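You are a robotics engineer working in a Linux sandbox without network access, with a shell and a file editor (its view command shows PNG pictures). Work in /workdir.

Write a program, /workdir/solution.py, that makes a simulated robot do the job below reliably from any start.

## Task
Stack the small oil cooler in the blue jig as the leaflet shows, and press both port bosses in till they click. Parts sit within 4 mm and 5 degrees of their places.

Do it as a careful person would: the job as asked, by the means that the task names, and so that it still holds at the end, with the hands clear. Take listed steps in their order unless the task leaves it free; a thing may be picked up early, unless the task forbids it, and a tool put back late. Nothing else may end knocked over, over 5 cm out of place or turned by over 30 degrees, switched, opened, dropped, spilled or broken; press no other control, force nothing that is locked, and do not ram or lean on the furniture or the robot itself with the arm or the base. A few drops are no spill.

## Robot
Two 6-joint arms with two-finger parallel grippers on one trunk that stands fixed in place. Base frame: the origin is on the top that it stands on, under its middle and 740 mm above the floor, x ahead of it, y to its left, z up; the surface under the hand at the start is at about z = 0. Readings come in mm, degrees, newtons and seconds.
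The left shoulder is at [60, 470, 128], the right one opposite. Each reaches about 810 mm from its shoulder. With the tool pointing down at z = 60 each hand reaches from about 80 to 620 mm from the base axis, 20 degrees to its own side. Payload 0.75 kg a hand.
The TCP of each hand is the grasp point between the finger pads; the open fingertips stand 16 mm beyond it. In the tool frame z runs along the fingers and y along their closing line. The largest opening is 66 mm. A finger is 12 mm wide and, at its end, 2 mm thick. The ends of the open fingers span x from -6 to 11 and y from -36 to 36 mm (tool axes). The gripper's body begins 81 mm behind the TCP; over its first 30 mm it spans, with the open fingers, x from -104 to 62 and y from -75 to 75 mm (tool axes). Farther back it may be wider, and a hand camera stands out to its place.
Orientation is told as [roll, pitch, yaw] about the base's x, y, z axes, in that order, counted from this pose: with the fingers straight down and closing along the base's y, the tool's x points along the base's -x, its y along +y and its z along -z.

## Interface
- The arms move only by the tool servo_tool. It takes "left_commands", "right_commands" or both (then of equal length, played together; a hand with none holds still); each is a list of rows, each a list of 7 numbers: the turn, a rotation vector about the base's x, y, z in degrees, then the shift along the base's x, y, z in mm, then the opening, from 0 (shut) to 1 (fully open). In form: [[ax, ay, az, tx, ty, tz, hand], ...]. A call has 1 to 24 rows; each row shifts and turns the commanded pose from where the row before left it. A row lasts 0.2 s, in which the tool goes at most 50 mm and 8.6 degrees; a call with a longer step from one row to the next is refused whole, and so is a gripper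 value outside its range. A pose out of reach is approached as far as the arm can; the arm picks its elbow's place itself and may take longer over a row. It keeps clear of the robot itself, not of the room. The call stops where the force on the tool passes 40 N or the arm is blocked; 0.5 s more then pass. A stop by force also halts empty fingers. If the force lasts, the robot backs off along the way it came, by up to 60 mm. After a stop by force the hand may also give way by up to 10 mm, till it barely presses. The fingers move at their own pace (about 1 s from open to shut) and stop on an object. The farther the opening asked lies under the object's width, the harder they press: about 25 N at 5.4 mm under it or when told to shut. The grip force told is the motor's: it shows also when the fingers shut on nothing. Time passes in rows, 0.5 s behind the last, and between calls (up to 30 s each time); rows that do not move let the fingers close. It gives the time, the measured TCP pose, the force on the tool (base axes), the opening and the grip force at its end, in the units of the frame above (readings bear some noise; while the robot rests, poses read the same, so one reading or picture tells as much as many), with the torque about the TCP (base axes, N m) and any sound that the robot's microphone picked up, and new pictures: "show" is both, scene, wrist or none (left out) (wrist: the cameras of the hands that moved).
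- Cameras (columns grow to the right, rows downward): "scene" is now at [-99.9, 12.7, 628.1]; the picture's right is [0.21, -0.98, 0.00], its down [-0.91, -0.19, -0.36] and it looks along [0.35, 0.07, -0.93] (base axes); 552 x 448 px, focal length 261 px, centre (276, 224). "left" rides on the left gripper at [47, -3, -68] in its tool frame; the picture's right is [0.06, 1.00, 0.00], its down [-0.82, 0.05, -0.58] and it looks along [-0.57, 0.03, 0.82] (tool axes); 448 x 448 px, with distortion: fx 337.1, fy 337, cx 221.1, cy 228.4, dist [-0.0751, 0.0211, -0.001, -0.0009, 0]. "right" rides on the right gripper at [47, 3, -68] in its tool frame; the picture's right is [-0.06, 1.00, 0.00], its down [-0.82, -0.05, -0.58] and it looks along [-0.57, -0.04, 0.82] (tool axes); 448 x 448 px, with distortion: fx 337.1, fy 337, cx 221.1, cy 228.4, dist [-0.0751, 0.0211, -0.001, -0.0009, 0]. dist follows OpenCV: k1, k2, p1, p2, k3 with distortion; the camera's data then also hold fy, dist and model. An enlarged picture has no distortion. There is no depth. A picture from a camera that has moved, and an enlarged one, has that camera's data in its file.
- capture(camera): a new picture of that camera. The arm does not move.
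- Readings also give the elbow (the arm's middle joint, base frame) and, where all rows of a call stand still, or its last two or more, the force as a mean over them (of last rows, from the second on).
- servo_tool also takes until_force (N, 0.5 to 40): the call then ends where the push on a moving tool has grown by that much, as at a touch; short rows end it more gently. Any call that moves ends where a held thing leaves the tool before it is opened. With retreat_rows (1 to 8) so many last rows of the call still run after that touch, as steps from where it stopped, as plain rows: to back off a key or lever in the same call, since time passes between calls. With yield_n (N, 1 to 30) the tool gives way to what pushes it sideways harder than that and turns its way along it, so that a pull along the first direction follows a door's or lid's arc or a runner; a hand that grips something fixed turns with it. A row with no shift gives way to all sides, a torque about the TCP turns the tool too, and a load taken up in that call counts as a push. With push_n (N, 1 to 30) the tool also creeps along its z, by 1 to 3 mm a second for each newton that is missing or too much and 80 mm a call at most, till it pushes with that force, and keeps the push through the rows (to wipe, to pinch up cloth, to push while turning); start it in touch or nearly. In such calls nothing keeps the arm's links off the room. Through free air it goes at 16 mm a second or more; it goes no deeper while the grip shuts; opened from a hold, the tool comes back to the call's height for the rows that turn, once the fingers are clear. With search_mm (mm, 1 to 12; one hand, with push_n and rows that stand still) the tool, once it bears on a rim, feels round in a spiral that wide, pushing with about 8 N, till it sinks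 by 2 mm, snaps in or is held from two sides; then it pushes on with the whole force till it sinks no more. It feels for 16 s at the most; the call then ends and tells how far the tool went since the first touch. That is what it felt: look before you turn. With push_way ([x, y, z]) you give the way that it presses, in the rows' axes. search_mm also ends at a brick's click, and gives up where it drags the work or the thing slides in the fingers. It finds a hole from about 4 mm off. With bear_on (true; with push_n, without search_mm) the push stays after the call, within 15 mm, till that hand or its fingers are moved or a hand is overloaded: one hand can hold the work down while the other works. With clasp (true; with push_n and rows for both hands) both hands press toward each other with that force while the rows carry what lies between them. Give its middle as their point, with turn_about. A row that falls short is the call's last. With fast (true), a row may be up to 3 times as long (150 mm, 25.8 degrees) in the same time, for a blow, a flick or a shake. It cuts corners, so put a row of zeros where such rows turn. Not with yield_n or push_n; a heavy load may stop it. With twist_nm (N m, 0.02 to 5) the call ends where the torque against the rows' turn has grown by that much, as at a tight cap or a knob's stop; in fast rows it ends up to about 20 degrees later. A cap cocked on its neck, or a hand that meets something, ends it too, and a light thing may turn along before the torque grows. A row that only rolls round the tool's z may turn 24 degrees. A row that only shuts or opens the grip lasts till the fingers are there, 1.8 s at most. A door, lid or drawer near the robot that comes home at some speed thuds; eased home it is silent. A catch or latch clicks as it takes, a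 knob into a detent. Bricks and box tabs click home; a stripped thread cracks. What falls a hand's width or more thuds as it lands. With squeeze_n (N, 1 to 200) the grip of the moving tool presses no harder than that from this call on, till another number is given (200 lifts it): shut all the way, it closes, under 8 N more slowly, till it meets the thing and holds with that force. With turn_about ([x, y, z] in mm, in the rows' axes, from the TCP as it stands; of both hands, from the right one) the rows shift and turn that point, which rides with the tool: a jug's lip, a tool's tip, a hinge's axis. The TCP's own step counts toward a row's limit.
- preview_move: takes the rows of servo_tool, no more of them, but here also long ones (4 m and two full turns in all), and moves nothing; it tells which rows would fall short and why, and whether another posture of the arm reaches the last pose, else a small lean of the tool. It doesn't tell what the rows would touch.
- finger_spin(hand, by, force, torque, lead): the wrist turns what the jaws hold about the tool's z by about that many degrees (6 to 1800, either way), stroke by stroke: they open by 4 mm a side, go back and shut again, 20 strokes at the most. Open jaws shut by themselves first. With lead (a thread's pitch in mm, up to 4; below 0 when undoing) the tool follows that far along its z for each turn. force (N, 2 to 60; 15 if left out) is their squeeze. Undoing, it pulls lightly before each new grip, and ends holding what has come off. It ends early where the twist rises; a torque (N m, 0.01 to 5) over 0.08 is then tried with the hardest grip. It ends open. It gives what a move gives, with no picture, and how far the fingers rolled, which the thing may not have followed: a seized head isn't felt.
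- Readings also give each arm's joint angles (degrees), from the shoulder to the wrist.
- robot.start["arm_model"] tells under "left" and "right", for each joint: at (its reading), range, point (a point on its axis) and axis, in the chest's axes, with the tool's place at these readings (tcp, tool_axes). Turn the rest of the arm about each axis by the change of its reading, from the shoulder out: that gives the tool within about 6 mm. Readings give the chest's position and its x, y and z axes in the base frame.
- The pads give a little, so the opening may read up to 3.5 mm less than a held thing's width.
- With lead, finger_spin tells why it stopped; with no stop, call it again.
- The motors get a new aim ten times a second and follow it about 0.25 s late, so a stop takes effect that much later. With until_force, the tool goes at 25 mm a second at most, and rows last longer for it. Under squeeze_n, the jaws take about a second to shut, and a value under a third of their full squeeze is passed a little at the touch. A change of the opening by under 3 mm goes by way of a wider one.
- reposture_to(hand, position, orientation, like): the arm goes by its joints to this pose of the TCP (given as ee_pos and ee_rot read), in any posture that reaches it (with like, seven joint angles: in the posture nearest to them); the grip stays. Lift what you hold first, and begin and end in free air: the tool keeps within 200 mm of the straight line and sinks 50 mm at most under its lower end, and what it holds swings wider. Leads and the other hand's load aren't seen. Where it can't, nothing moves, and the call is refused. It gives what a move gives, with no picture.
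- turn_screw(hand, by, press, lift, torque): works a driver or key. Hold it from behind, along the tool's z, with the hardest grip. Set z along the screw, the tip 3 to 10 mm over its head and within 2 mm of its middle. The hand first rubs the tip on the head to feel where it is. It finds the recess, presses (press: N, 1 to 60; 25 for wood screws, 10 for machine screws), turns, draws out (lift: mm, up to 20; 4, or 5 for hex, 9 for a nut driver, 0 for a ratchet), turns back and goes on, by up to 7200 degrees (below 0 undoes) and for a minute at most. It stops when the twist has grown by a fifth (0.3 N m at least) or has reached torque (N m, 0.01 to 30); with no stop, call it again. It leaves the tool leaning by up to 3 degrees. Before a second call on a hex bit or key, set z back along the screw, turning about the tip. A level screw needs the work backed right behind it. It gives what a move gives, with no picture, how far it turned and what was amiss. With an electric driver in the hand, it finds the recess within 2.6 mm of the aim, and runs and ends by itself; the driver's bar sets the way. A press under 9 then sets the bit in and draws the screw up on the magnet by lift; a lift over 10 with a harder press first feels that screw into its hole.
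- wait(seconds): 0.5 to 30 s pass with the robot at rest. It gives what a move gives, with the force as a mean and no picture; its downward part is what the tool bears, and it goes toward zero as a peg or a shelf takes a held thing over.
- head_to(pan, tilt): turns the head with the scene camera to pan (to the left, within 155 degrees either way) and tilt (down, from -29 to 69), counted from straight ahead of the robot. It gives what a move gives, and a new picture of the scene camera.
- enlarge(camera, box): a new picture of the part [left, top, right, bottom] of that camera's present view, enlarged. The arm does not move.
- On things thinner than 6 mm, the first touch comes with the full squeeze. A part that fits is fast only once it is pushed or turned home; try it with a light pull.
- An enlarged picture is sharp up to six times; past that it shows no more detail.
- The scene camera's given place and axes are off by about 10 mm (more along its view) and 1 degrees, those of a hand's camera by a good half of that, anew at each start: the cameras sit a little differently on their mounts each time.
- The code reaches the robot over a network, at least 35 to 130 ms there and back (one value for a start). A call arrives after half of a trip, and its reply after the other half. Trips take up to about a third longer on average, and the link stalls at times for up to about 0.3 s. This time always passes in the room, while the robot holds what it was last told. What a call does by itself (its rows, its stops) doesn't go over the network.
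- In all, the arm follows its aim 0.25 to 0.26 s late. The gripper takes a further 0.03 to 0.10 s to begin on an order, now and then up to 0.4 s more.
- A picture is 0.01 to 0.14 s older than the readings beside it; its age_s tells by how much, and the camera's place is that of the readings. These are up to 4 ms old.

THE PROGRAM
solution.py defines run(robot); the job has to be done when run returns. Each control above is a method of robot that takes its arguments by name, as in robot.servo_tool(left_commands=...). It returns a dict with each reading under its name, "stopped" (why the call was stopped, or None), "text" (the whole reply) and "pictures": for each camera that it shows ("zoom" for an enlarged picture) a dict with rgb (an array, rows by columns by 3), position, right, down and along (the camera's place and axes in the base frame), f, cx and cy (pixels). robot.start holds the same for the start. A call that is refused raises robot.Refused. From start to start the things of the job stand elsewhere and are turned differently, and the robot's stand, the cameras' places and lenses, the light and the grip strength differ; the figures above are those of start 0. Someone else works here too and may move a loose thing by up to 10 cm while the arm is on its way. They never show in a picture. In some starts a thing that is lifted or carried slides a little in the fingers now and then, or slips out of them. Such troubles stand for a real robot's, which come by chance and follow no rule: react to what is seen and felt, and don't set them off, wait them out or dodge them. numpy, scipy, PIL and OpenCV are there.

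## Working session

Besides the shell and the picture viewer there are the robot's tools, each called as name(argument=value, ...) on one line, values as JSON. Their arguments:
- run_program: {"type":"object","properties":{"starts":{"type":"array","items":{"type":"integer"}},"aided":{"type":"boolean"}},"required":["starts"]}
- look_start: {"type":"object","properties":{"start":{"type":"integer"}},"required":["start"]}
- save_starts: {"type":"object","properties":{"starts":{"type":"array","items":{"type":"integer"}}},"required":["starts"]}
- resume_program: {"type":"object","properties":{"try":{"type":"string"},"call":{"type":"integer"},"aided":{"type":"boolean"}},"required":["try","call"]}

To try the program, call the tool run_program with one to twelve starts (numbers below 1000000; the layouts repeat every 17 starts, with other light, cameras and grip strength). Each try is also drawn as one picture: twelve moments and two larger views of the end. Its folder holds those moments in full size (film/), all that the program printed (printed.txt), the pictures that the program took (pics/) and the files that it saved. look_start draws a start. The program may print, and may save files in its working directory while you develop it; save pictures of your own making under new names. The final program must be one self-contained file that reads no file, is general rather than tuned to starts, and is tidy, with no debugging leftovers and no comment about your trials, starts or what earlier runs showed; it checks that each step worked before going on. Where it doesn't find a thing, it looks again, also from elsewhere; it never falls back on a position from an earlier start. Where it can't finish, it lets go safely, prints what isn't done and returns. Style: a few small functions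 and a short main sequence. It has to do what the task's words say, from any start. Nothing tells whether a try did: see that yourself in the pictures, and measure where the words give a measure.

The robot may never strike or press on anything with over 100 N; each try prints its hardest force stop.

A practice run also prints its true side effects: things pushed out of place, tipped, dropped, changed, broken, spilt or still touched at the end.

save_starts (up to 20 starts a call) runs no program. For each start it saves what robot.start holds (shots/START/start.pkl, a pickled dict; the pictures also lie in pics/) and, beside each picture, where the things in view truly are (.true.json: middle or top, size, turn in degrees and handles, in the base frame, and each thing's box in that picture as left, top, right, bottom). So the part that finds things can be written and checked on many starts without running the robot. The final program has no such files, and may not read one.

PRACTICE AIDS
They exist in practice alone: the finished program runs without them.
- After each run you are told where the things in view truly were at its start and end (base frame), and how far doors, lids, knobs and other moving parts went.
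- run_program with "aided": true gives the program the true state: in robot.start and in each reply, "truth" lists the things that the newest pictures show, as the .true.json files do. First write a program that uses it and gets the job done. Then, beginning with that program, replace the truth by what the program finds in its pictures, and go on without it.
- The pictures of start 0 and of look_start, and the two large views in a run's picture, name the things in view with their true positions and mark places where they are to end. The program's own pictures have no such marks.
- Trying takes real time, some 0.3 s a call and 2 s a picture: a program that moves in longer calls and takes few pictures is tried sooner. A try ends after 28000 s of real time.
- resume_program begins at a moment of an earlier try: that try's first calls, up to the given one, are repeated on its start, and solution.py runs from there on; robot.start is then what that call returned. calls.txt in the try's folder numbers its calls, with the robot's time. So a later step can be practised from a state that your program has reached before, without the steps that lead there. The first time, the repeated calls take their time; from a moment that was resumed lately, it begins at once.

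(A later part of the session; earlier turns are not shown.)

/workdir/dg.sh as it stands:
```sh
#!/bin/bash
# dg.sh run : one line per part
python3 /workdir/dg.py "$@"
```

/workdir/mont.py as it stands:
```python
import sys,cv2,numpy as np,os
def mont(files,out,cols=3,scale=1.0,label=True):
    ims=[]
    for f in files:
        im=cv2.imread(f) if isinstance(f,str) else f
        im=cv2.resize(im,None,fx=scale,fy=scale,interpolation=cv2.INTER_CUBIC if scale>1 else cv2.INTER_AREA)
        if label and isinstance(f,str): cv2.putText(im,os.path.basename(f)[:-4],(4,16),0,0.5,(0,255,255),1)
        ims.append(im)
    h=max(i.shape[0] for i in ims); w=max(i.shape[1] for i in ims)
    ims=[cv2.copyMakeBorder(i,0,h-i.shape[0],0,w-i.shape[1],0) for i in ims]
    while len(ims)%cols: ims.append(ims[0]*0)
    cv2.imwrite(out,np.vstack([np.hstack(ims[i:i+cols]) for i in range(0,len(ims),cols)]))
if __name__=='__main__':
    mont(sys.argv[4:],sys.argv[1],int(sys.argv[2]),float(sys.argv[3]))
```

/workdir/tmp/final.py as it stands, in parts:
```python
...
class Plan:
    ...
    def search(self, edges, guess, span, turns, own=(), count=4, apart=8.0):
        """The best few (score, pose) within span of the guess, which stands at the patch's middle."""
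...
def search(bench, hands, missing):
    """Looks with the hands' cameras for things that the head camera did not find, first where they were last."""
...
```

```bash
cd /workdir && ./dg.sh 044 | cut -c1-400; grep -v scan runs/044_start95/log.txt | awk '/== upper tank/{c++} c>=1' | head -62 | cut -c1-190
```

```text
044_start94 lowerL0 tube1L10 tube2L10 tube3L10 tube4L0 tube5L0 tube6L0 side1L20 side2L0 fin7R-10 fin6R10 fin5R10 fin4R10 fin3R0 fin2R0 fin1R0 headerR0 upperR0 boss1R10 snap boss2L0 snap 708 ALL DONE 715 cpu 98
044_start95 lowerL0 tube1L0 tube2L10 tube3L10 tube4L0 tube5L10 tube6L0 side1L20 side2L10 fin7R10 fin6R10 fin5R10<1.00 -1.8 -1.2> fin4R0x2 fin3R0 fin2R20 fin1R20 headerR-10 upperR0x2<1.00 -1.8 -1.5> boss1L10 snap boss2L0 snap 761 ALL DONE 768 cpu 94
044_start96 lowerL0 tube1L0 tube2L10 tube3L10 tube4L0<1.00 -1.9 -0.2> tube5L0 tube6L0 side1L20 side2L10 fin7R10x3 fin6R10 fin5R10 fin4R0 fin3R0 fin2R0 fin1R10 headerR0 upperR0 boss1L10 snap boss2L0 snap 712 ALL DONE 719 cpu 98
044_start97 lowerL0 tube1L10 tube2L10 tube3L10 tube4L0 tube5L0 tube6L0 side1L20 side2L0 fin7R20x2 fin6R10 fin5R10 fin4R0 fin3R0 fin2R0 fin1R0x2 headerR0 upperR0 boss1L10 snap boss2L0 snap 714 ALL DONE 721 cpu 95
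044_start98 lowerL0 tube1L10 tube6L20 tube5L20 tube2L10 tube3L10 tube4L10<1.00 -1.9 -0.0> side1R30 
   !!324 trouble the right hand does not see the tube rack where it was 
   334 recovered [array([  88.5, -291.7,   35.8]), array([ -38.5, -219.3,   90. ]), array([-18.4, 291.7,  -0.6]), array([-69.3, 118.1,  -0. ])] side1R10 
   !!341 trouble the right hand does not see the tube rack where it was 
   351 recovered [array([  88.5, -291.7,   35.9]), array([ -38.5, -219.3,   90. ]), array([-18.4, 291.7,  -0.4]), array([-69.3, 118.2,  -0. ])] side1R20 
   !!358 trouble the right hand does not see the tube rack where it was 
   368 recovered [array([  88.5, -291.7,   35.9]), array([ -38.5, -219.3,   90. ]), array([-18.4, 291.7,  -0.4]), array([-69.3, 118.2,  -0. ])] side1R0 
   !!379 stopped in row 4 (right hand): the force on the tool passed its limit at 42 N (the readings are from after the 
   !!379 trouble the right arm did not get there: stopped in row 4 (right hand): the force on the tool passed its limit 
   389 recovered [array([  88.5, -291.7,   35.8]), array([ -38.5, -219.3,   90. ]), array([-18.4, 291.7,  -0.5]), array([-69.3, 118.1,  -0. ])] side1R-10 
   !!406 stopped in row 4 (right hand): the force on the tool passed its limit at 45 N (the readings are from after the 
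   !!406 trouble the right arm did not get there: stopped in row 4 (right hand): the force on the tool passed its limit 414 cpu 85
044_start99 lowerL10 tube1R30 tube2R30 tube6L30 tube5L20 tube3L20 tube4L20 side1R20 side2L10 fin7R0 fin6R0 fin5R0 fin4R0 fin3R0 fin2R0 fin1R0 headerR0 upperR0 boss2R10 snap boss1L10 snap 724 ALL DONE 731 cpu 94
044_start100 lowerL0 
   !!45 trouble the left hand does not see the lower tank where it was 
   55 recovered [array([145.7, 187.3,  34.8]), array([ 158.1, -251. ,   82.2]), array([  25. , -274.6,   75.9]), array([ 58.7, 299. ,  -0.1]), array([300.3,  88.3,   0.4])] lowerL10 tube1L0 tube2L10 tube3L10 tube4L0 tube5L0 tube6L0 side1L20 side2L0 fin7R-10x2 fin6R10 fin5R10 fin4R10 fin3R0 fin2R0 fin1R0 headerR0 upperR-20 boss2L0 snap boss1L10 snap 753 ALL DONE 760 cpu 107
044_start101 lowerL10 tube1L10 tube6L20x2 tube5L20 tube2L10 tube3L10 tube4L10 side1R40 side2L0 fin7R0x2 fin6R0 fin5R0 fin4R0 fin3R0x2 fin2R0 fin1R0 headerR0 upperR0 boss1R30 
   !!657 trouble the right hand gets no view of the boss 1 
   666 recovered [array([ 14.8, 179.8,  -0. ]), array([353.8, 295.5,  -0.2])] boss2L20 snap boss1L0 snap 740 ALL DONE 747 cpu 111
044_start102 lowerL-10 tube1L10 tube2L10 tube3L10 tube4L0 tube5L0 tube6L0 side1L20 side2L0 fin7L30 fin6R10 fin5R10 fin4R10 fin3R0 fin2R0 fin1R0 headerR0 upperR0x2 boss1L10 snap boss2L-10 snap 774 ALL DONE 781 cpu 97
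044_start103 lowerL0 tube1L10 tube2L10 tube3L10 tube4L0 tube5L0 tube6L0 side1L20 side2L0 fin7R-10 fin6R10<1.00 -1.9 0.9> fin5R10<1.00 -1.7 -0.0> fin4R10 fin3R0 fin2R0x2 fin1R0x3 headerR0 upperR0 boss1L10 snap boss2L-10 snap 724 ALL DONE 731 cpu 96
044_start104 lowerL0 tube1L10 tube2L20x2 tube3L20 tube4L10 tube5L10 tube6L0 side1R30 side2L0 fin7R10 fin6R0x2 fin5R0 fin4R0 fin3R10 fin2R20 fin1R30 headerR0 upperR10 boss2R20 snap boss1L0 snap 782 ALL DONE 789 cpu 95
044_start105 lowerL0 tube1L0 tube2L10 tube3L10x4 tube4L0 tube5L0 tube6L0 side1L20 side2L0 fin7R-10 fin6R10x2 fin5R10 fin4R0 fin3R0x2 fin2R0x2 fin1R0 headerR0 upperR10 boss2L-10 
   !!745 trouble the left hand does not see the boss 2 where it was 
   754 recovered [array([167.7, 388. ,  -1. ]), array([244.1, 405.2,  -0.2])] boss2L10x2 snap boss1L-10x2 snap 886 ALL DONE 893 cpu 104
637 == upper tank right 0.0 [ 0.  0. 18.] 0 0 152.0
641   fit189 visit 0.9 [ 4.7 -5.8 -2.9 -0.9 -1.2  0. ] 
645   fit190 fit_group 0.87 [ 3.7  2.6  0.1 -0.1  0.5 -0.3] [0.5 0.2 0.8 0.9 0.6 0.3]
650 gripped t 952.2 gap 46.6 F [0.2, -0.8, 0.0] fix [ 5.1 -6.6  0.1] [ 3.8  0.8 -1.7] 
651 lifted t 954.8 gap 46.6 F [0.4, 1.0, -1.8] fix [ 5.1 -6.6  0.1] [ 3.8  0.8 -1.7] 
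652   fit191 see_held 0.82 [ 0.   0.9  0.4 -0.3  0.4 -0.2] [0.4 0.2 0.5 0.9 0.5 0.2]
654 over t 960.0 gap 46.6 F [-0.5, -8.1, -4.8] err [-1.5 -1.8  1.3 -0.1 -0.   0.1] fix [ 4.6 -2.5 -3.3] [ 2.6  0.3 -1.4] 
655   fit192 see_held 0.66 [-0.2  0.   0.1 -0.   0.1 -0.1] [0.4 0.2 0.4 0.5 0.5 0.2]
655   fit193 see_held 0.66 [-0.3  0.   0.1 -0.1  0.2 -0.1] [0.4 0.2 0.5 0.9 0.5 0.3]
655   fit194 see_held 0.66 [-0.7  0.   0.2  0.1 -0.1  0. ] [0.4 0.2 0.5 0.9 0.5 0.3]
657   fit195 see_held 0.66 [-0. -0.  0. -0.  0. -0.] [0.4 0.2 0.4 0.5 0.5 0.2]
657   fit196 fit_group 0.92 [ 0.   3.2  0.4  0.8  0.  -0. ] [4.  2.6 3.  1.  1.2 1.1]
658   fit197 measure 0.88 [ 0.3  2.3  0.5 -0.5 -0.   0.1] [0.5 0.7 1.5 0.6 1.  0.5]
658   fit198 fit_group 0.67 [ 0.  0. -0. -0. -0. -0.] [1.1 0.3 0.1 0.1 0.1 0.3]
658 first t 962.2 gap 46.6 F [1.0, 2.9, -0.6] err [ 1.5 -0.7  0.2 -1.1 -0.   0.2] fix [ 0.4 -2.3 -3.1] [ 1.4  0.1 -1.5] 
660   fit199 see_held 0.68 [ 0.1 -0.  -0.  -0.   0.   0. ] [0.4 0.2 0.4 0.5 0.4 0.2]
660   fit200 fit_group 0.0 [0. 0. 0. 0. 0. 0.] [1.2 1.2 1.  0.4 0.4 0.4]
661   fit201 measure 0.87 [-0.   0.   0.5  0.4 -0.  -0. ] [0.4 0.6 0.9 0.6 0.5 0.3]
661   fit202 fit_group 0.69 [ 0.  0. -0. -0. -0. -0.] [1.3 0.3 0.1 0.1 0.1 0.3]
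661 hover t 965.1 gap 46.6 F [0.9, 4.1, -1.3] err [-0.6  0.1  1.5  0.1 -0.2 -0.1] fix [ 1.9 -2.5 -2.6] [ 1.8  0.1 -1.4] 
662 lowered -8 t 967.8 gap 46.6 F [0.1, -0.3, 12.3] err [ 1.6  0.3  5.   0.  -1.7  0.3] fix [ 1.9 -2.5 -2.6] [ 1.8  0.1 -1.4] 
664   fit203 see_held 0.66 [-0.7 -0.1  0.2 -0.   1.2  0. ] [0.4 0.2 0.4 0.5 0.4 0.2]
664   fit204 see_held 0.66 [ 0.1 -0.   0.2 -0.1  1.9 -0. ] [0.4 0.2 0.5 0.9 0.5 0.3]
664   fit205 see_held 0.66 [ 0.1 -0.   0.2 -0.1  1.9 -0. ] [0.4 0.2 0.5 0.9 0.5 0.3]
664   fit206 fit_group 0.92 [-0.   3.3  0.4  0.8  0.  -0.2] [4.  2.6 3.  1.  1.2 1.1]
665   fit207 measure 0.89 [ 0.9  2.6 -0.  -0.4  0.1  0.1] [0.5 0.7 1.5 0.6 0.9 0.5]
665   fit208 fit_group 0.69 [ 0.2 -0.1  0.  -0.  -0.  -0. ] [1.  0.3 0.1 0.1 0.1 0.3]
665 first t 969.6 gap 46.6 F [-0.5, -6.6, -4.6] err [-1.7 -1.  -0.4 -1.2  1.4  0.6] fix [-2.  -1.2 -3. ] [ 0.6  0.1 -1.8] 
668   fit209 see_held 0.67 [ 0.6  0.1  0.  -0.1  0.6 -0.1] [0.4 0.2 0.4 0.5 0.4 0.2]
668   fit210 fit_group 0.0 [0. 0. 0. 0. 0. 0.] [1.2 1.2 1.  0.4 0.4 0.4]
669   fit211 measure 0.87 [-0.7  0.9  0.3  0.4 -0.2 -0.2] [0.4 0.6 0.9 0.6 0.5 0.3]
669   fit212 fit_group 0.72 [-1.2  0.   0.  -0.   0.   0. ] [0.8 0.3 0.1 0.1 0.1 0.3]
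669 hover t 974.6 gap 46.6 F [1.5, 3.7, -1.7] err [ 1.6  0.8 -0.7  0.4  0.7 -0.2] fix [-1.1 -2.5 -2.8] [ 1.1 -0.  -1.6] 
671   fit213 see_held 0.67 [ 0.1 -0.  -0.  -0.   0.1  0. ] [0.4 0.2 0.4 0.5 0.4 0.2]
671   fit214 fit_group 0.0 [0. 0. 0. 0. 0. 0.] [1.2 1.2 1.  0.4 0.4 0.4]
672   fit215 measure 0.88 [-0.1 -0.   0.5  0.4 -0.1 -0.1] [0.3 0.6 0.9 0.6 0.5 0.3]
672   fit216 fit_group 0.75 [ 0.7  0.   0.  -0.  -0.  -0. ] [1.4 0.3 0.1 0.1 0.1 0.3]
672 hover t 976.3 gap 46.6 F [0.5, 6.6, -0.6] err [-1.1  0.6  1.6  0.5  0.1 -0. ] fix [ 0.6 -3.1 -2.3] [ 1.5 -0.  -1.5] 
674   fit217 see_held 0.66 [-0.1  0.   0.  -0.  -0.   0. ] [0.4 0.2 0.4 0.5 0.4 0.2]
674   fit218 fit_group 0.0 [0. 0. 0. 0. 0. 0.] [1.2 1.2 1.  0.4 0.4 0.4]
675   fit219 measure 0.86 [ 0.1  0.3  0.2  0.3 -0.1 -0.1] [0.4 0.6 0.9 0.6 0.5 0.3]
675   fit220 fit_group 0.77 [ 0.4 -0.  -0.  -0.  -0.  -0. ] [1.2 0.3 0.1 0.1 0.1 0.3]
675 hover t 978.1 gap 46.6 F [0.5, 5.1, -0.5] err [-0.4 -0.4 -0.7  0.2 -0.2  0.1] fix [ 1.6 -3.2 -2.1] [ 1.8 -0.1 -1.5] 
676 lowered -8 t 980.4 gap 46.6 F [0.6, 4.3, 14.4] err [ 0.4 -1.1  2.6 -0.1 -1.2 -0. ] fix [ 1.6 -3.2 -2.1] [ 1.8 -0.1 -1.5] 
677 lowered -2 t 982.2 gap 46.6 F [-0.4, -2.7, -0.2] err [-1.5 -0.7  3.1  0.1 -0.5  0. ] fix [ 1.6 -3.2 -2.1] [ 1.8 -0.1 -1.5] 
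682   fit221 shows 0.86 [-1.8 -1.5  0.2 -0.1  0.4  0.8] [0.4 0.4 0.5 0.4 0.8 0.4]
682 upper tank placed 1 [-1.8 -1.5  0.2 -0.1  0.4  0.8]
682 checkpoint 18
684 == boss 1 left 10.0 [ 0.  0. 17.] 0 140 178.0004063991044
691   fit222 visit 0.89 [-1.4  0.2 10.  -0.1  0.1 -0. ] 
695   fit223 fit_group 0.81 [ 0.4 -0.8 -5.4  0.  -0.6  0. ] [0.8 0.2 1.4 0.9 0.9 2. ]
700 gripped t 1019.8 gap 25.9 F [1.0, 2.5, -0.1] fix [ 2.7 -0.5 -3.2] [ 0.1  0.7 -2.2] 
701 lifted t 1022.4 gap 25.9 F [-0.8, 0.2, -1.9] fix [ 2.7 -0.5 -3.2] [ 0.1  0.7 -2.2] 
702   fit224 see_held 0.86 [ 1.1  1.2 -1.8 -0.1 -1.4 -0. ] [0.7 0.2 0.8 0.9 1.5 1. ]
705 over t 1033.1 gap 25.9 F [-0.5, 4.2, -0.3] err [ 0.7  2.9 -2.7 -0.4  0.7  0.6] fix [ 0.5 -2.7  1.1] [-0.2  1.2 -2.1] 
706   fit225 see_held 0.84 [ 0.4  0.  -0.4 -0.   0.3 -0. ] [0.5 0.2 0.6 0.5 0.9 0.5]
711   fit226 see_held 0.82 [ 0.2  0.  -0.2 -0.   0.2 -0. ] [0.6 0.2 0.6 0.5 0.9 0.5]
711   fit227 fit_group 0.87 [ 2.2 -1.9  2.9 -0.1 -0.  -0.1] [0.7 0.7 1.5 1.1 1.2 1.1]
711 first t 1037.8 gap 25.9 F [-0.9, 9.6, -5.8] err [20.9  2.   3.   0.7 -0.3 -0.1] fix [ 3.  -2.2 -1.8] [-0.3  1.1 -2. ] 
717   fit228 see_held 0.83 [ 0.1  0.  -0.2 -0.   0.1 -0. ] [0.5 0.2 0.6 0.5 0.9 0.5]
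717   fit229 fit_group 0.72 [ 0.2  0.4  0.   0.1 -0.  -0.2] [0.6 0.5 0.8 0.4 0.4 0.4]
717 hover t 1044.2 gap 25.9 F [-0.5, 3.3, -2.9] err [0.3 0.2 0.1 0.1 0.2 0.1] fix [ 2.8 -1.9 -1.8] [-0.3  1.2 -1.8] 
```

```bash
cd /workdir && cat fits.py; python3 - <<'E'
import re,glob,numpy as np
np.set_printoptions(precision=1,suppress=True,linewidth=200)
for part in ('upper tank','header plate','lower tank'):
  print(part); R=[]
  for f in sorted(sum([glob.glob(f'/workdir/runs/{r}_*/log.txt') for r in ('038','039','040','042','044')],[])):
    on=False;out=[]
    for l in open(f):
        if ' == ' in l: on=part in l and 'aside' not in l
        if not on: continue
        m=re.search(r'lowered (\S+) .* F \[(.*?)\] err \[(.*?)\]',l)
        if m: out.append((m[1],np.array(m[3].split(),float),eval(m[2])[2]))
        m=re.search(r'placed 1 \[(.*?)\]',l)
        if m: R.append((f.split('/')[-2],out,np.array(m[1].split(),float)))
  a=np.array([[r[1][-2][1][2],r[1][-2][2],r[1][-1][1][2],r[1][-1][2],*r[2]] for r in R])
  print(len(R),'retries',sum(len(r[1])>2 for r in R))
  for n,c in zip('h1 F1 h2 F2 x y z rx ry rz'.split(),a.T): print(' ',n,np.percentile(c,[0,5,25,50,75,95,100]))
  if part=='upper tank':
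    for r,b in zip(R,a):
      if len(r[1])>2 or b[0]>1 or b[2]>1 or abs(b[4])>1.3 or abs(b[5])>1.3: print(r[0],[(round(o[1][2],1),round(o[1][4],1),o[2]) for o in r[1]],r[2])
E
```

```text
import sys
from dev import *
globals().update(load('a_geom','b_vision'))
from mont import mont
def getfit(run,n):
    d=pickle.load(open(glob.glob(f'runs/{run}*/fits/{n:03d}.pkl')[0] if '/' not in run else f'{run}/fits/{n:03d}.pkl','rb'))
    v=View(dict(rgb=cv2.imdecode(d['png'],1),f=d['focal'][0],fy=d['focal'][1],cx=d['centre'][0]+.5,cy=d['centre'][1]+.5,dist=d['dist']),d['camera']); d['view']=v; d['solids']=list(np.float64(d['solids'])); return d
def show(d,s=1.0,m=None,edges=None,raw=False):
    m=d['m'] if m is None else m; v=d['view']; e=d['edges'] if edges is None else edges
    im=draw(v,moved(m,e)[:0 if raw else None],d['solids']+[x@inv(m) for x in d['own']],s)
    return im
if __name__=='__main__':
    raw='raw' in sys.argv; a=[x for x in sys.argv[1:] if x!='raw']; run='runs/'+a[0]; cols=int(a[1]); s=float(a[2]); ims=[]
    for n in a[3:]:
        if ':' in n: run,n=n.split(':'); run='runs/'+run
        for k in range(int(n.split('-')[0]),int(n.split('-')[-1])+1):
            d=getfit(run,k); im=show(d,s,raw=raw); cv2.putText(im,f"{k} {d['who']} {d['share']:.2f}",(4,16),0,.5,(0,255,255),1); ims.append(im)
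    mont(ims,'tmp/a.png',cols)
upper tank
45 retries 2
  h1 [-1.7 -1.2 -0.6  0.2  0.6  2.   3. ]
  F1 [ 3.2  5.3  8.4 10.5 12.2 14.1 14.6]
  h2 [-0.9 -0.5  0.2  1.1  1.5  2.2  3.5]
  F2 [-4.6 -3.9 -2.6 -1.6 -0.1  1.5  4. ]
  x [-1.8 -1.2 -0.5 -0.1  0.4  0.8  1.2]
  y [-1.9 -1.5 -0.3  0.1  0.3  0.7  1. ]
  z [-0.1  0.   0.   0.1  0.1  0.2  0.3]
  rx [-0.1 -0.1  0.   0.   0.1  0.2  0.3]
  ry [-0.6 -0.2  0.   0.   0.2  0.3  1. ]
  rz [-0.5 -0.3 -0.1  0.   0.1  0.2  1.1]
039_start46 [(np.float64(0.6), np.float64(-1.0), 4.7), (np.float64(1.3), np.float64(-0.5), 0.3)] [ 0.8 -0.1  0.1  0.1  0.   0. ]
039_start49 [(np.float64(1.0), np.float64(-0.6), 6.4), (np.float64(1.1), np.float64(-0.2), 4.0)] [-0.4  0.2  0.1 -0.  -0.1 -0.2]
039_start52 [(np.float64(1.0), np.float64(-0.9), 3.2), (np.float64(1.1), np.float64(0.0), -1.2)] [-0.1 -0.1  0.   0.2  0.   0.2]
039_start54 [(np.float64(-0.0), np.float64(-1.3), 9.2), (np.float64(1.6), np.float64(-0.3), -3.2)] [-0.1 -0.2  0.1  0.1  0.   0.1]
039_start56 [(np.float64(0.7), np.float64(-1.5), 12.8), (np.float64(1.7), np.float64(-0.6), 0.1)] [ 0.7 -0.4  0.1  0.1 -0.1 -0.1]
040_start58 [(np.float64(-0.1), np.float64(-1.2), 8.4), (np.float64(1.5), np.float64(-0.2), -3.1)] [-1.1 -0.5  0.   0.1 -0.2 -0. ]
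040_start60 [(np.float64(0.2), np.float64(-1.2), 14.2), (np.float64(1.1), np.float64(-0.5), 1.6)] [-0.1  0.   0.1  0.   0.1  0. ]
040_start61 [(np.float64(0.3), np.float64(-1.1), 12.9), (np.float64(1.2), np.float64(-0.4), -1.3)] [-0.2  0.1  0.1  0.2  0.   0.1]
040_start62 [(np.float64(0.6), np.float64(-0.8), 12.1), (np.float64(1.6), np.float64(-0.2), -1.9)] [ 0.4  0.2  0.1 -0.   0.   0.1]
040_start63 [(np.float64(0.7), np.float64(-0.9), 10.4), (np.float64(1.5), np.float64(-0.4), 0.2)] [-0.2  0.5  0.1 -0.  -0.  -0. ]
040_start66 [(np.float64(0.4), np.float64(-1.1), 6.6), (np.float64(1.3), np.float64(-0.4), -2.3)] [-0.1 -0.2  0.1  0.  -0.1 -0. ]
040_start67 [(np.float64(1.9), np.float64(-1.3), 9.4), (np.float64(2.2), np.float64(-0.3), 0.3)] [-1.1 -1.9  0.2 -0.   1.   1.1]
040_start68 [(np.float64(2.0), np.float64(-1.2), 7.6), (np.float64(2.2), np.float64(-0.7), -0.8)] [ 0.8 -1.4  0.2  0.  -0.5 -0.5]
042_start83 [(np.float64(0.3), np.float64(-0.8), 8.6), (np.float64(1.3), np.float64(-0.3), -4.3)] [-0.7  0.5  0.1 -0.  -0.1 -0. ]
042_start86 [(np.float64(0.4), np.float64(-0.9), 6.0), (np.float64(2.2), np.float64(-0.3), 0.1)] [ 0.4 -0.4  0.1  0.2  0.1  0.2]
042_start88 [(np.float64(0.2), np.float64(-1.2), 8.9), (np.float64(1.2), np.float64(-0.4), -3.0)] [-0.6 -0.3  0.1  0.1  0.2  0.2]
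042_start92 [(np.float64(-0.1), np.float64(-1.0), 12.1), (np.float64(1.1), np.float64(-0.1), -2.9)] [-0.6 -0.6  0.   0.1 -0.2 -0.1]
044_start100 [(np.float64(0.7), np.float64(1.3), 7.1), (np.float64(1.5), np.float64(0.6), 0.1)] [-0.7  0.5  0.1 -0.1  0.1 -0.1]
044_start102 [(np.float64(3.5), np.float64(-1.7), 13.3), (np.float64(-0.7), np.float64(-1.0), 10.4), (np.float64(0.2), np.float64(-0.3), -2.6)] [ 0.5  0.3  0.  -0.  -0.  -0. ]
044_start103 [(np.float64(0.5), np.float64(-1.0), 5.2), (np.float64(1.7), np.float64(-0.3), -3.1)] [-1.  -0.5  0.1  0.  -0.1 -0.2]
044_start105 [(np.float64(0.2), np.float64(-1.0), 12.4), (np.float64(2.2), np.float64(-0.1), -4.6)] [-0.4 -0.4  0.1  0.3  0.2  0.2]
044_start94 [(np.float64(3.0), np.float64(-1.3), 13.5), (np.float64(3.5), np.float64(-0.5), -2.7)] [-1.2 -1.5  0.3  0.1 -0.6 -0.5]
044_start95 [(np.float64(5.0), np.float64(-1.7), 12.3), (np.float64(2.6), np.float64(-1.2), 14.4), (np.float64(3.1), np.float64(-0.5), -0.2)] [-1.8 -1.5  0.2 -0.1  0.4  0.8]
044_start96 [(np.float64(0.4), np.float64(-1.2), 9.2), (np.float64(1.4), np.float64(-0.4), -3.1)] [-0.5  0.1  0.1 -0.1  0.1  0. ]
header plate
47 retries 1
  h1 [-1.3 -0.5  0.9  2.8  5.1  6.   7.8]
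  F1 [-2.8 -1.6  0.1  2.7  8.1 10.9 11.6]
  h2 [-1.3 -1.2 -0.4  0.5  4.5  5.6  8. ]
  F2 [-3.2 -1.7  0.   3.2  9.4 11.8 13.6]
  x [-1.8 -1.4 -0.7 -0.2  0.3  0.9  1.5]
  y [-0.6 -0.3  0.1  0.4  0.5  0.9  1. ]
  z [-0.1 -0.1 -0.   0.   0.   0.   0.1]
  rx [-0.2 -0.2 -0.1 -0.1 -0.  -0.   0.1]
  ry [-0.1 -0.1  0.   0.   0.1  0.2  0.3]
  rz [-0.4 -0.2 -0.1  0.   0.1  0.3  0.4]
lower tank
48 retries 1
  h1 [1.  1.2 2.4 3.7 6.7 7.8 9.1]
  F1 [-4.  -3.4 -1.9 -1.   1.5  9.8 10.9]
  h2 [0.1 0.2 0.4 0.9 3.2 7.2 7.6]
  F2 [-3.2 -2.8 -0.4  1.2  5.2 11.8 14.4]
  x [-0.8 -0.6 -0.6 -0.2  0.2  0.6  0.7]
  y [-0.4 -0.3 -0.1  0.1  0.5  0.6  0.9]
  z [-0.1 -0.1 -0.  -0.   0.  -0.   0. ]
  rx [-0.2 -0.1 -0.   0.1  0.1  0.1  0.1]
  ry [-0.1 -0.1 -0.   0.   0.   0.1  0.1]
  rz [-0.2 -0.2 -0.1 -0.   0.   0.1  0.2]
```

```bash
cd /workdir && for r in 044_start95 044_start94 040_start67 040_start68 044_start96 044_start103; do echo -n "$r:$(grep -B1 'upper tank placed' runs/$r/log.txt | head -1 | sed 's/.*fit\([0-9]*\).*/\1/') "; done > tmp/l.txt; cat tmp/l.txt; python3 fits.py 044_start95 3 0.95 $(cat tmp/l.txt) raw
```

```text
044_start95:221 044_start94:207 040_start67:196 040_start68:214 044_start96:213 044_start103:211 
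```

View /workdir/tmp/a.png

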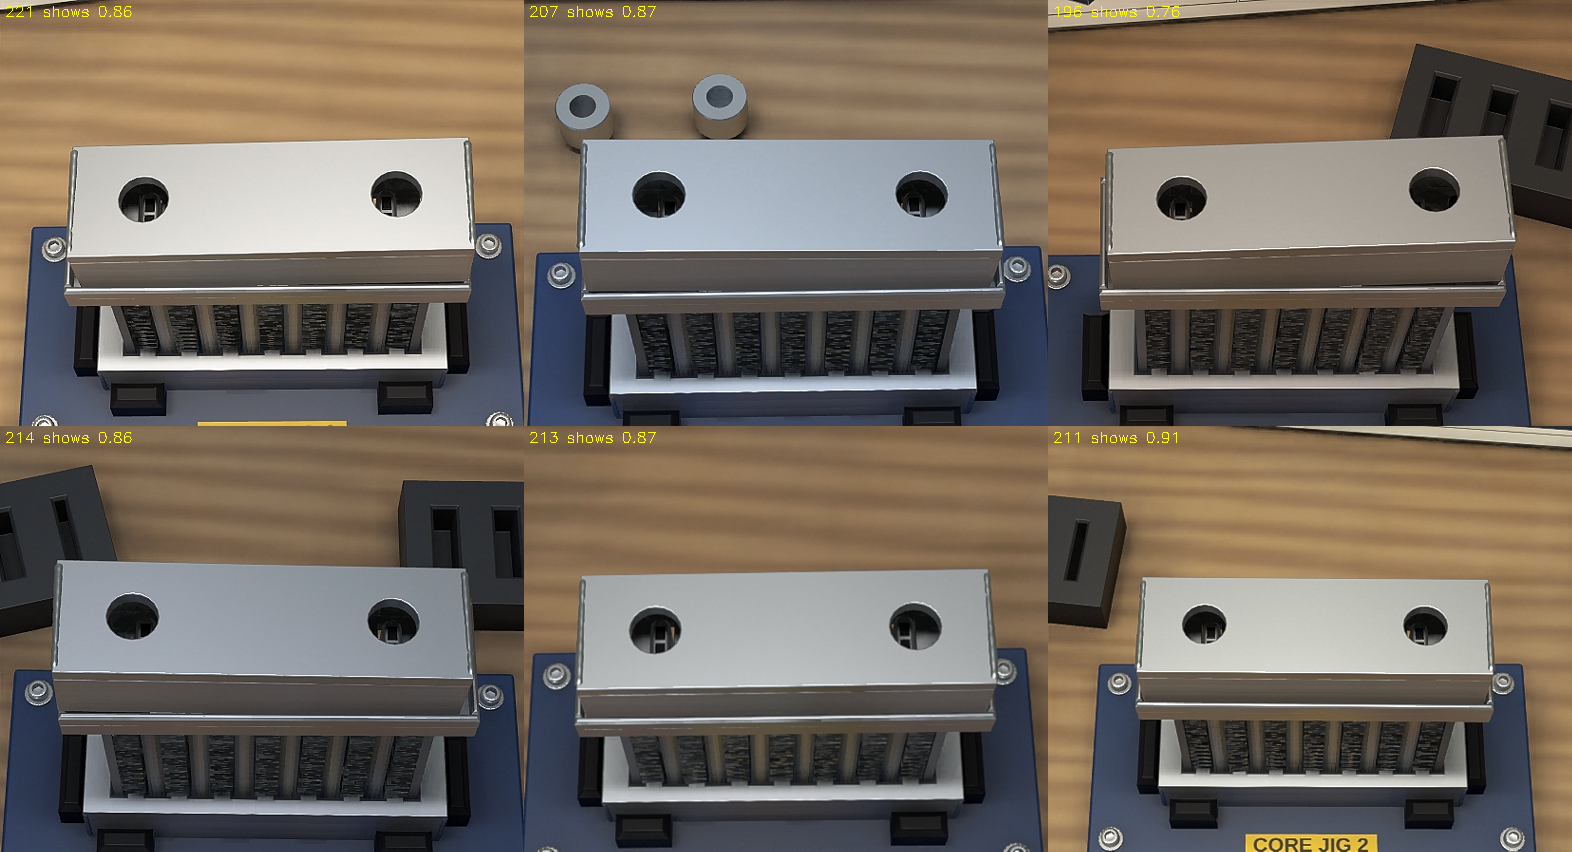

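```bash
cd /workdir && for r in 044_start95 044_start94 044_start99 044_start100 044_start104 044_start101 042_start87 042_start90; do echo -n "$r:$(awk '/== upper tank/{c=1} /upper tank placed/{c=0} c&&/ measure /{l=$0} END{print l}' runs/$r/log.txt | sed 's/.*fit\([0-9]*\).*/\1/') "; done > tmp/l.txt; cat tmp/l.txt; python3 fits.py 044_start95 4 0.7 $(cat tmp/l.txt); grep -v scan runs/044_start98/log.txt | awk '/== side plate/{c++} c>=1' | cut -c1-170 | grep -v "stances\|recovered" | head -50
```

```text
044_start95:219 044_start94:205 044_start99:197 044_start100:204 044_start104:222 044_start101:246 042_start87:216 042_start90:211 314 == side plate 1 right 30.0 [ 0.  0. 76.] 0 180 151.99999999999997
320   fit090 visit 0.67 [ -1.2  -2.6   1.8 -15.5  -0.4  -0.1] 
320   fit091 fit_group 0.38 [ 0.2  0.2 -1.  -0.2  0.2 -0. ] [0.5 1.4 1.1 0.7 0.4 0.2]
324   fit092 fit_group 0.29 [-1.6 -8.   2.9 -2.  -1.9 -0. ] [2.1 0.7 2.2 0.5 0.6 0.3]
324 !! trouble the right hand does not see the tube rack where it was
336 == side plate 1 right 10.0 [ 0.  0. 76.] 0 180 151.99999999999997
341   fit093 fit_group 0.33 [ 2.6 -4.9 -3.7 -1.9  0.3 -2.1] [0.9 0.5 1.4 0.4 0.4 0.2]
341 !! trouble the right hand does not see the tube rack where it was
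353 == side plate 1 right 20.0 [ 0.  0. 76.] 0 180 151.99999999999997
358   fit094 fit_group 0.31 [-0.2 -5.7 -1.3 -1.6 -0.1 -1.1] [1.4 0.6 1.8 0.4 0.6 0.3]
358 !! trouble the right hand does not see the tube rack where it was
370 == side plate 1 right 0.0 [ 0.  0. 76.] 0 180 151.99999999999997
375   fit095 fit_group 0.36 [-5.8 -4.5 -4.6 -1.6  0.7 -2.8] [0.4 0.5 0.9 0.4 0.2 0.2]
379 !! stopped in row 4 (right hand): the force on the tool passed its limit at 42 N (the readings are from after the stop); the commanded pose is now the measured one
379 !! trouble the right arm did not get there: stopped in row 4 (right hand): the force on the tool passed its limit at 42 N (the readings are from after the stop); the 
391 == side plate 1 right -10.0 [ 0.  0. 76.] 0 180 151.99999999999997
396   fit096 fit_group 0.44 [-7.4  1.1  3.3 -0.7 -0.3  2.7] [0.4 0.5 1.8 0.4 0.4 0.8]
406 !! stopped in row 4 (right hand): the force on the tool passed its limit at 45 N (the readings are from after the stop); the commanded pose is now the measured one
406 !! trouble the right arm did not get there: stopped in row 4 (right hand): the force on the tool passed its limit at 45 N (the readings are from after the stop); the 
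414 cpu 85
```

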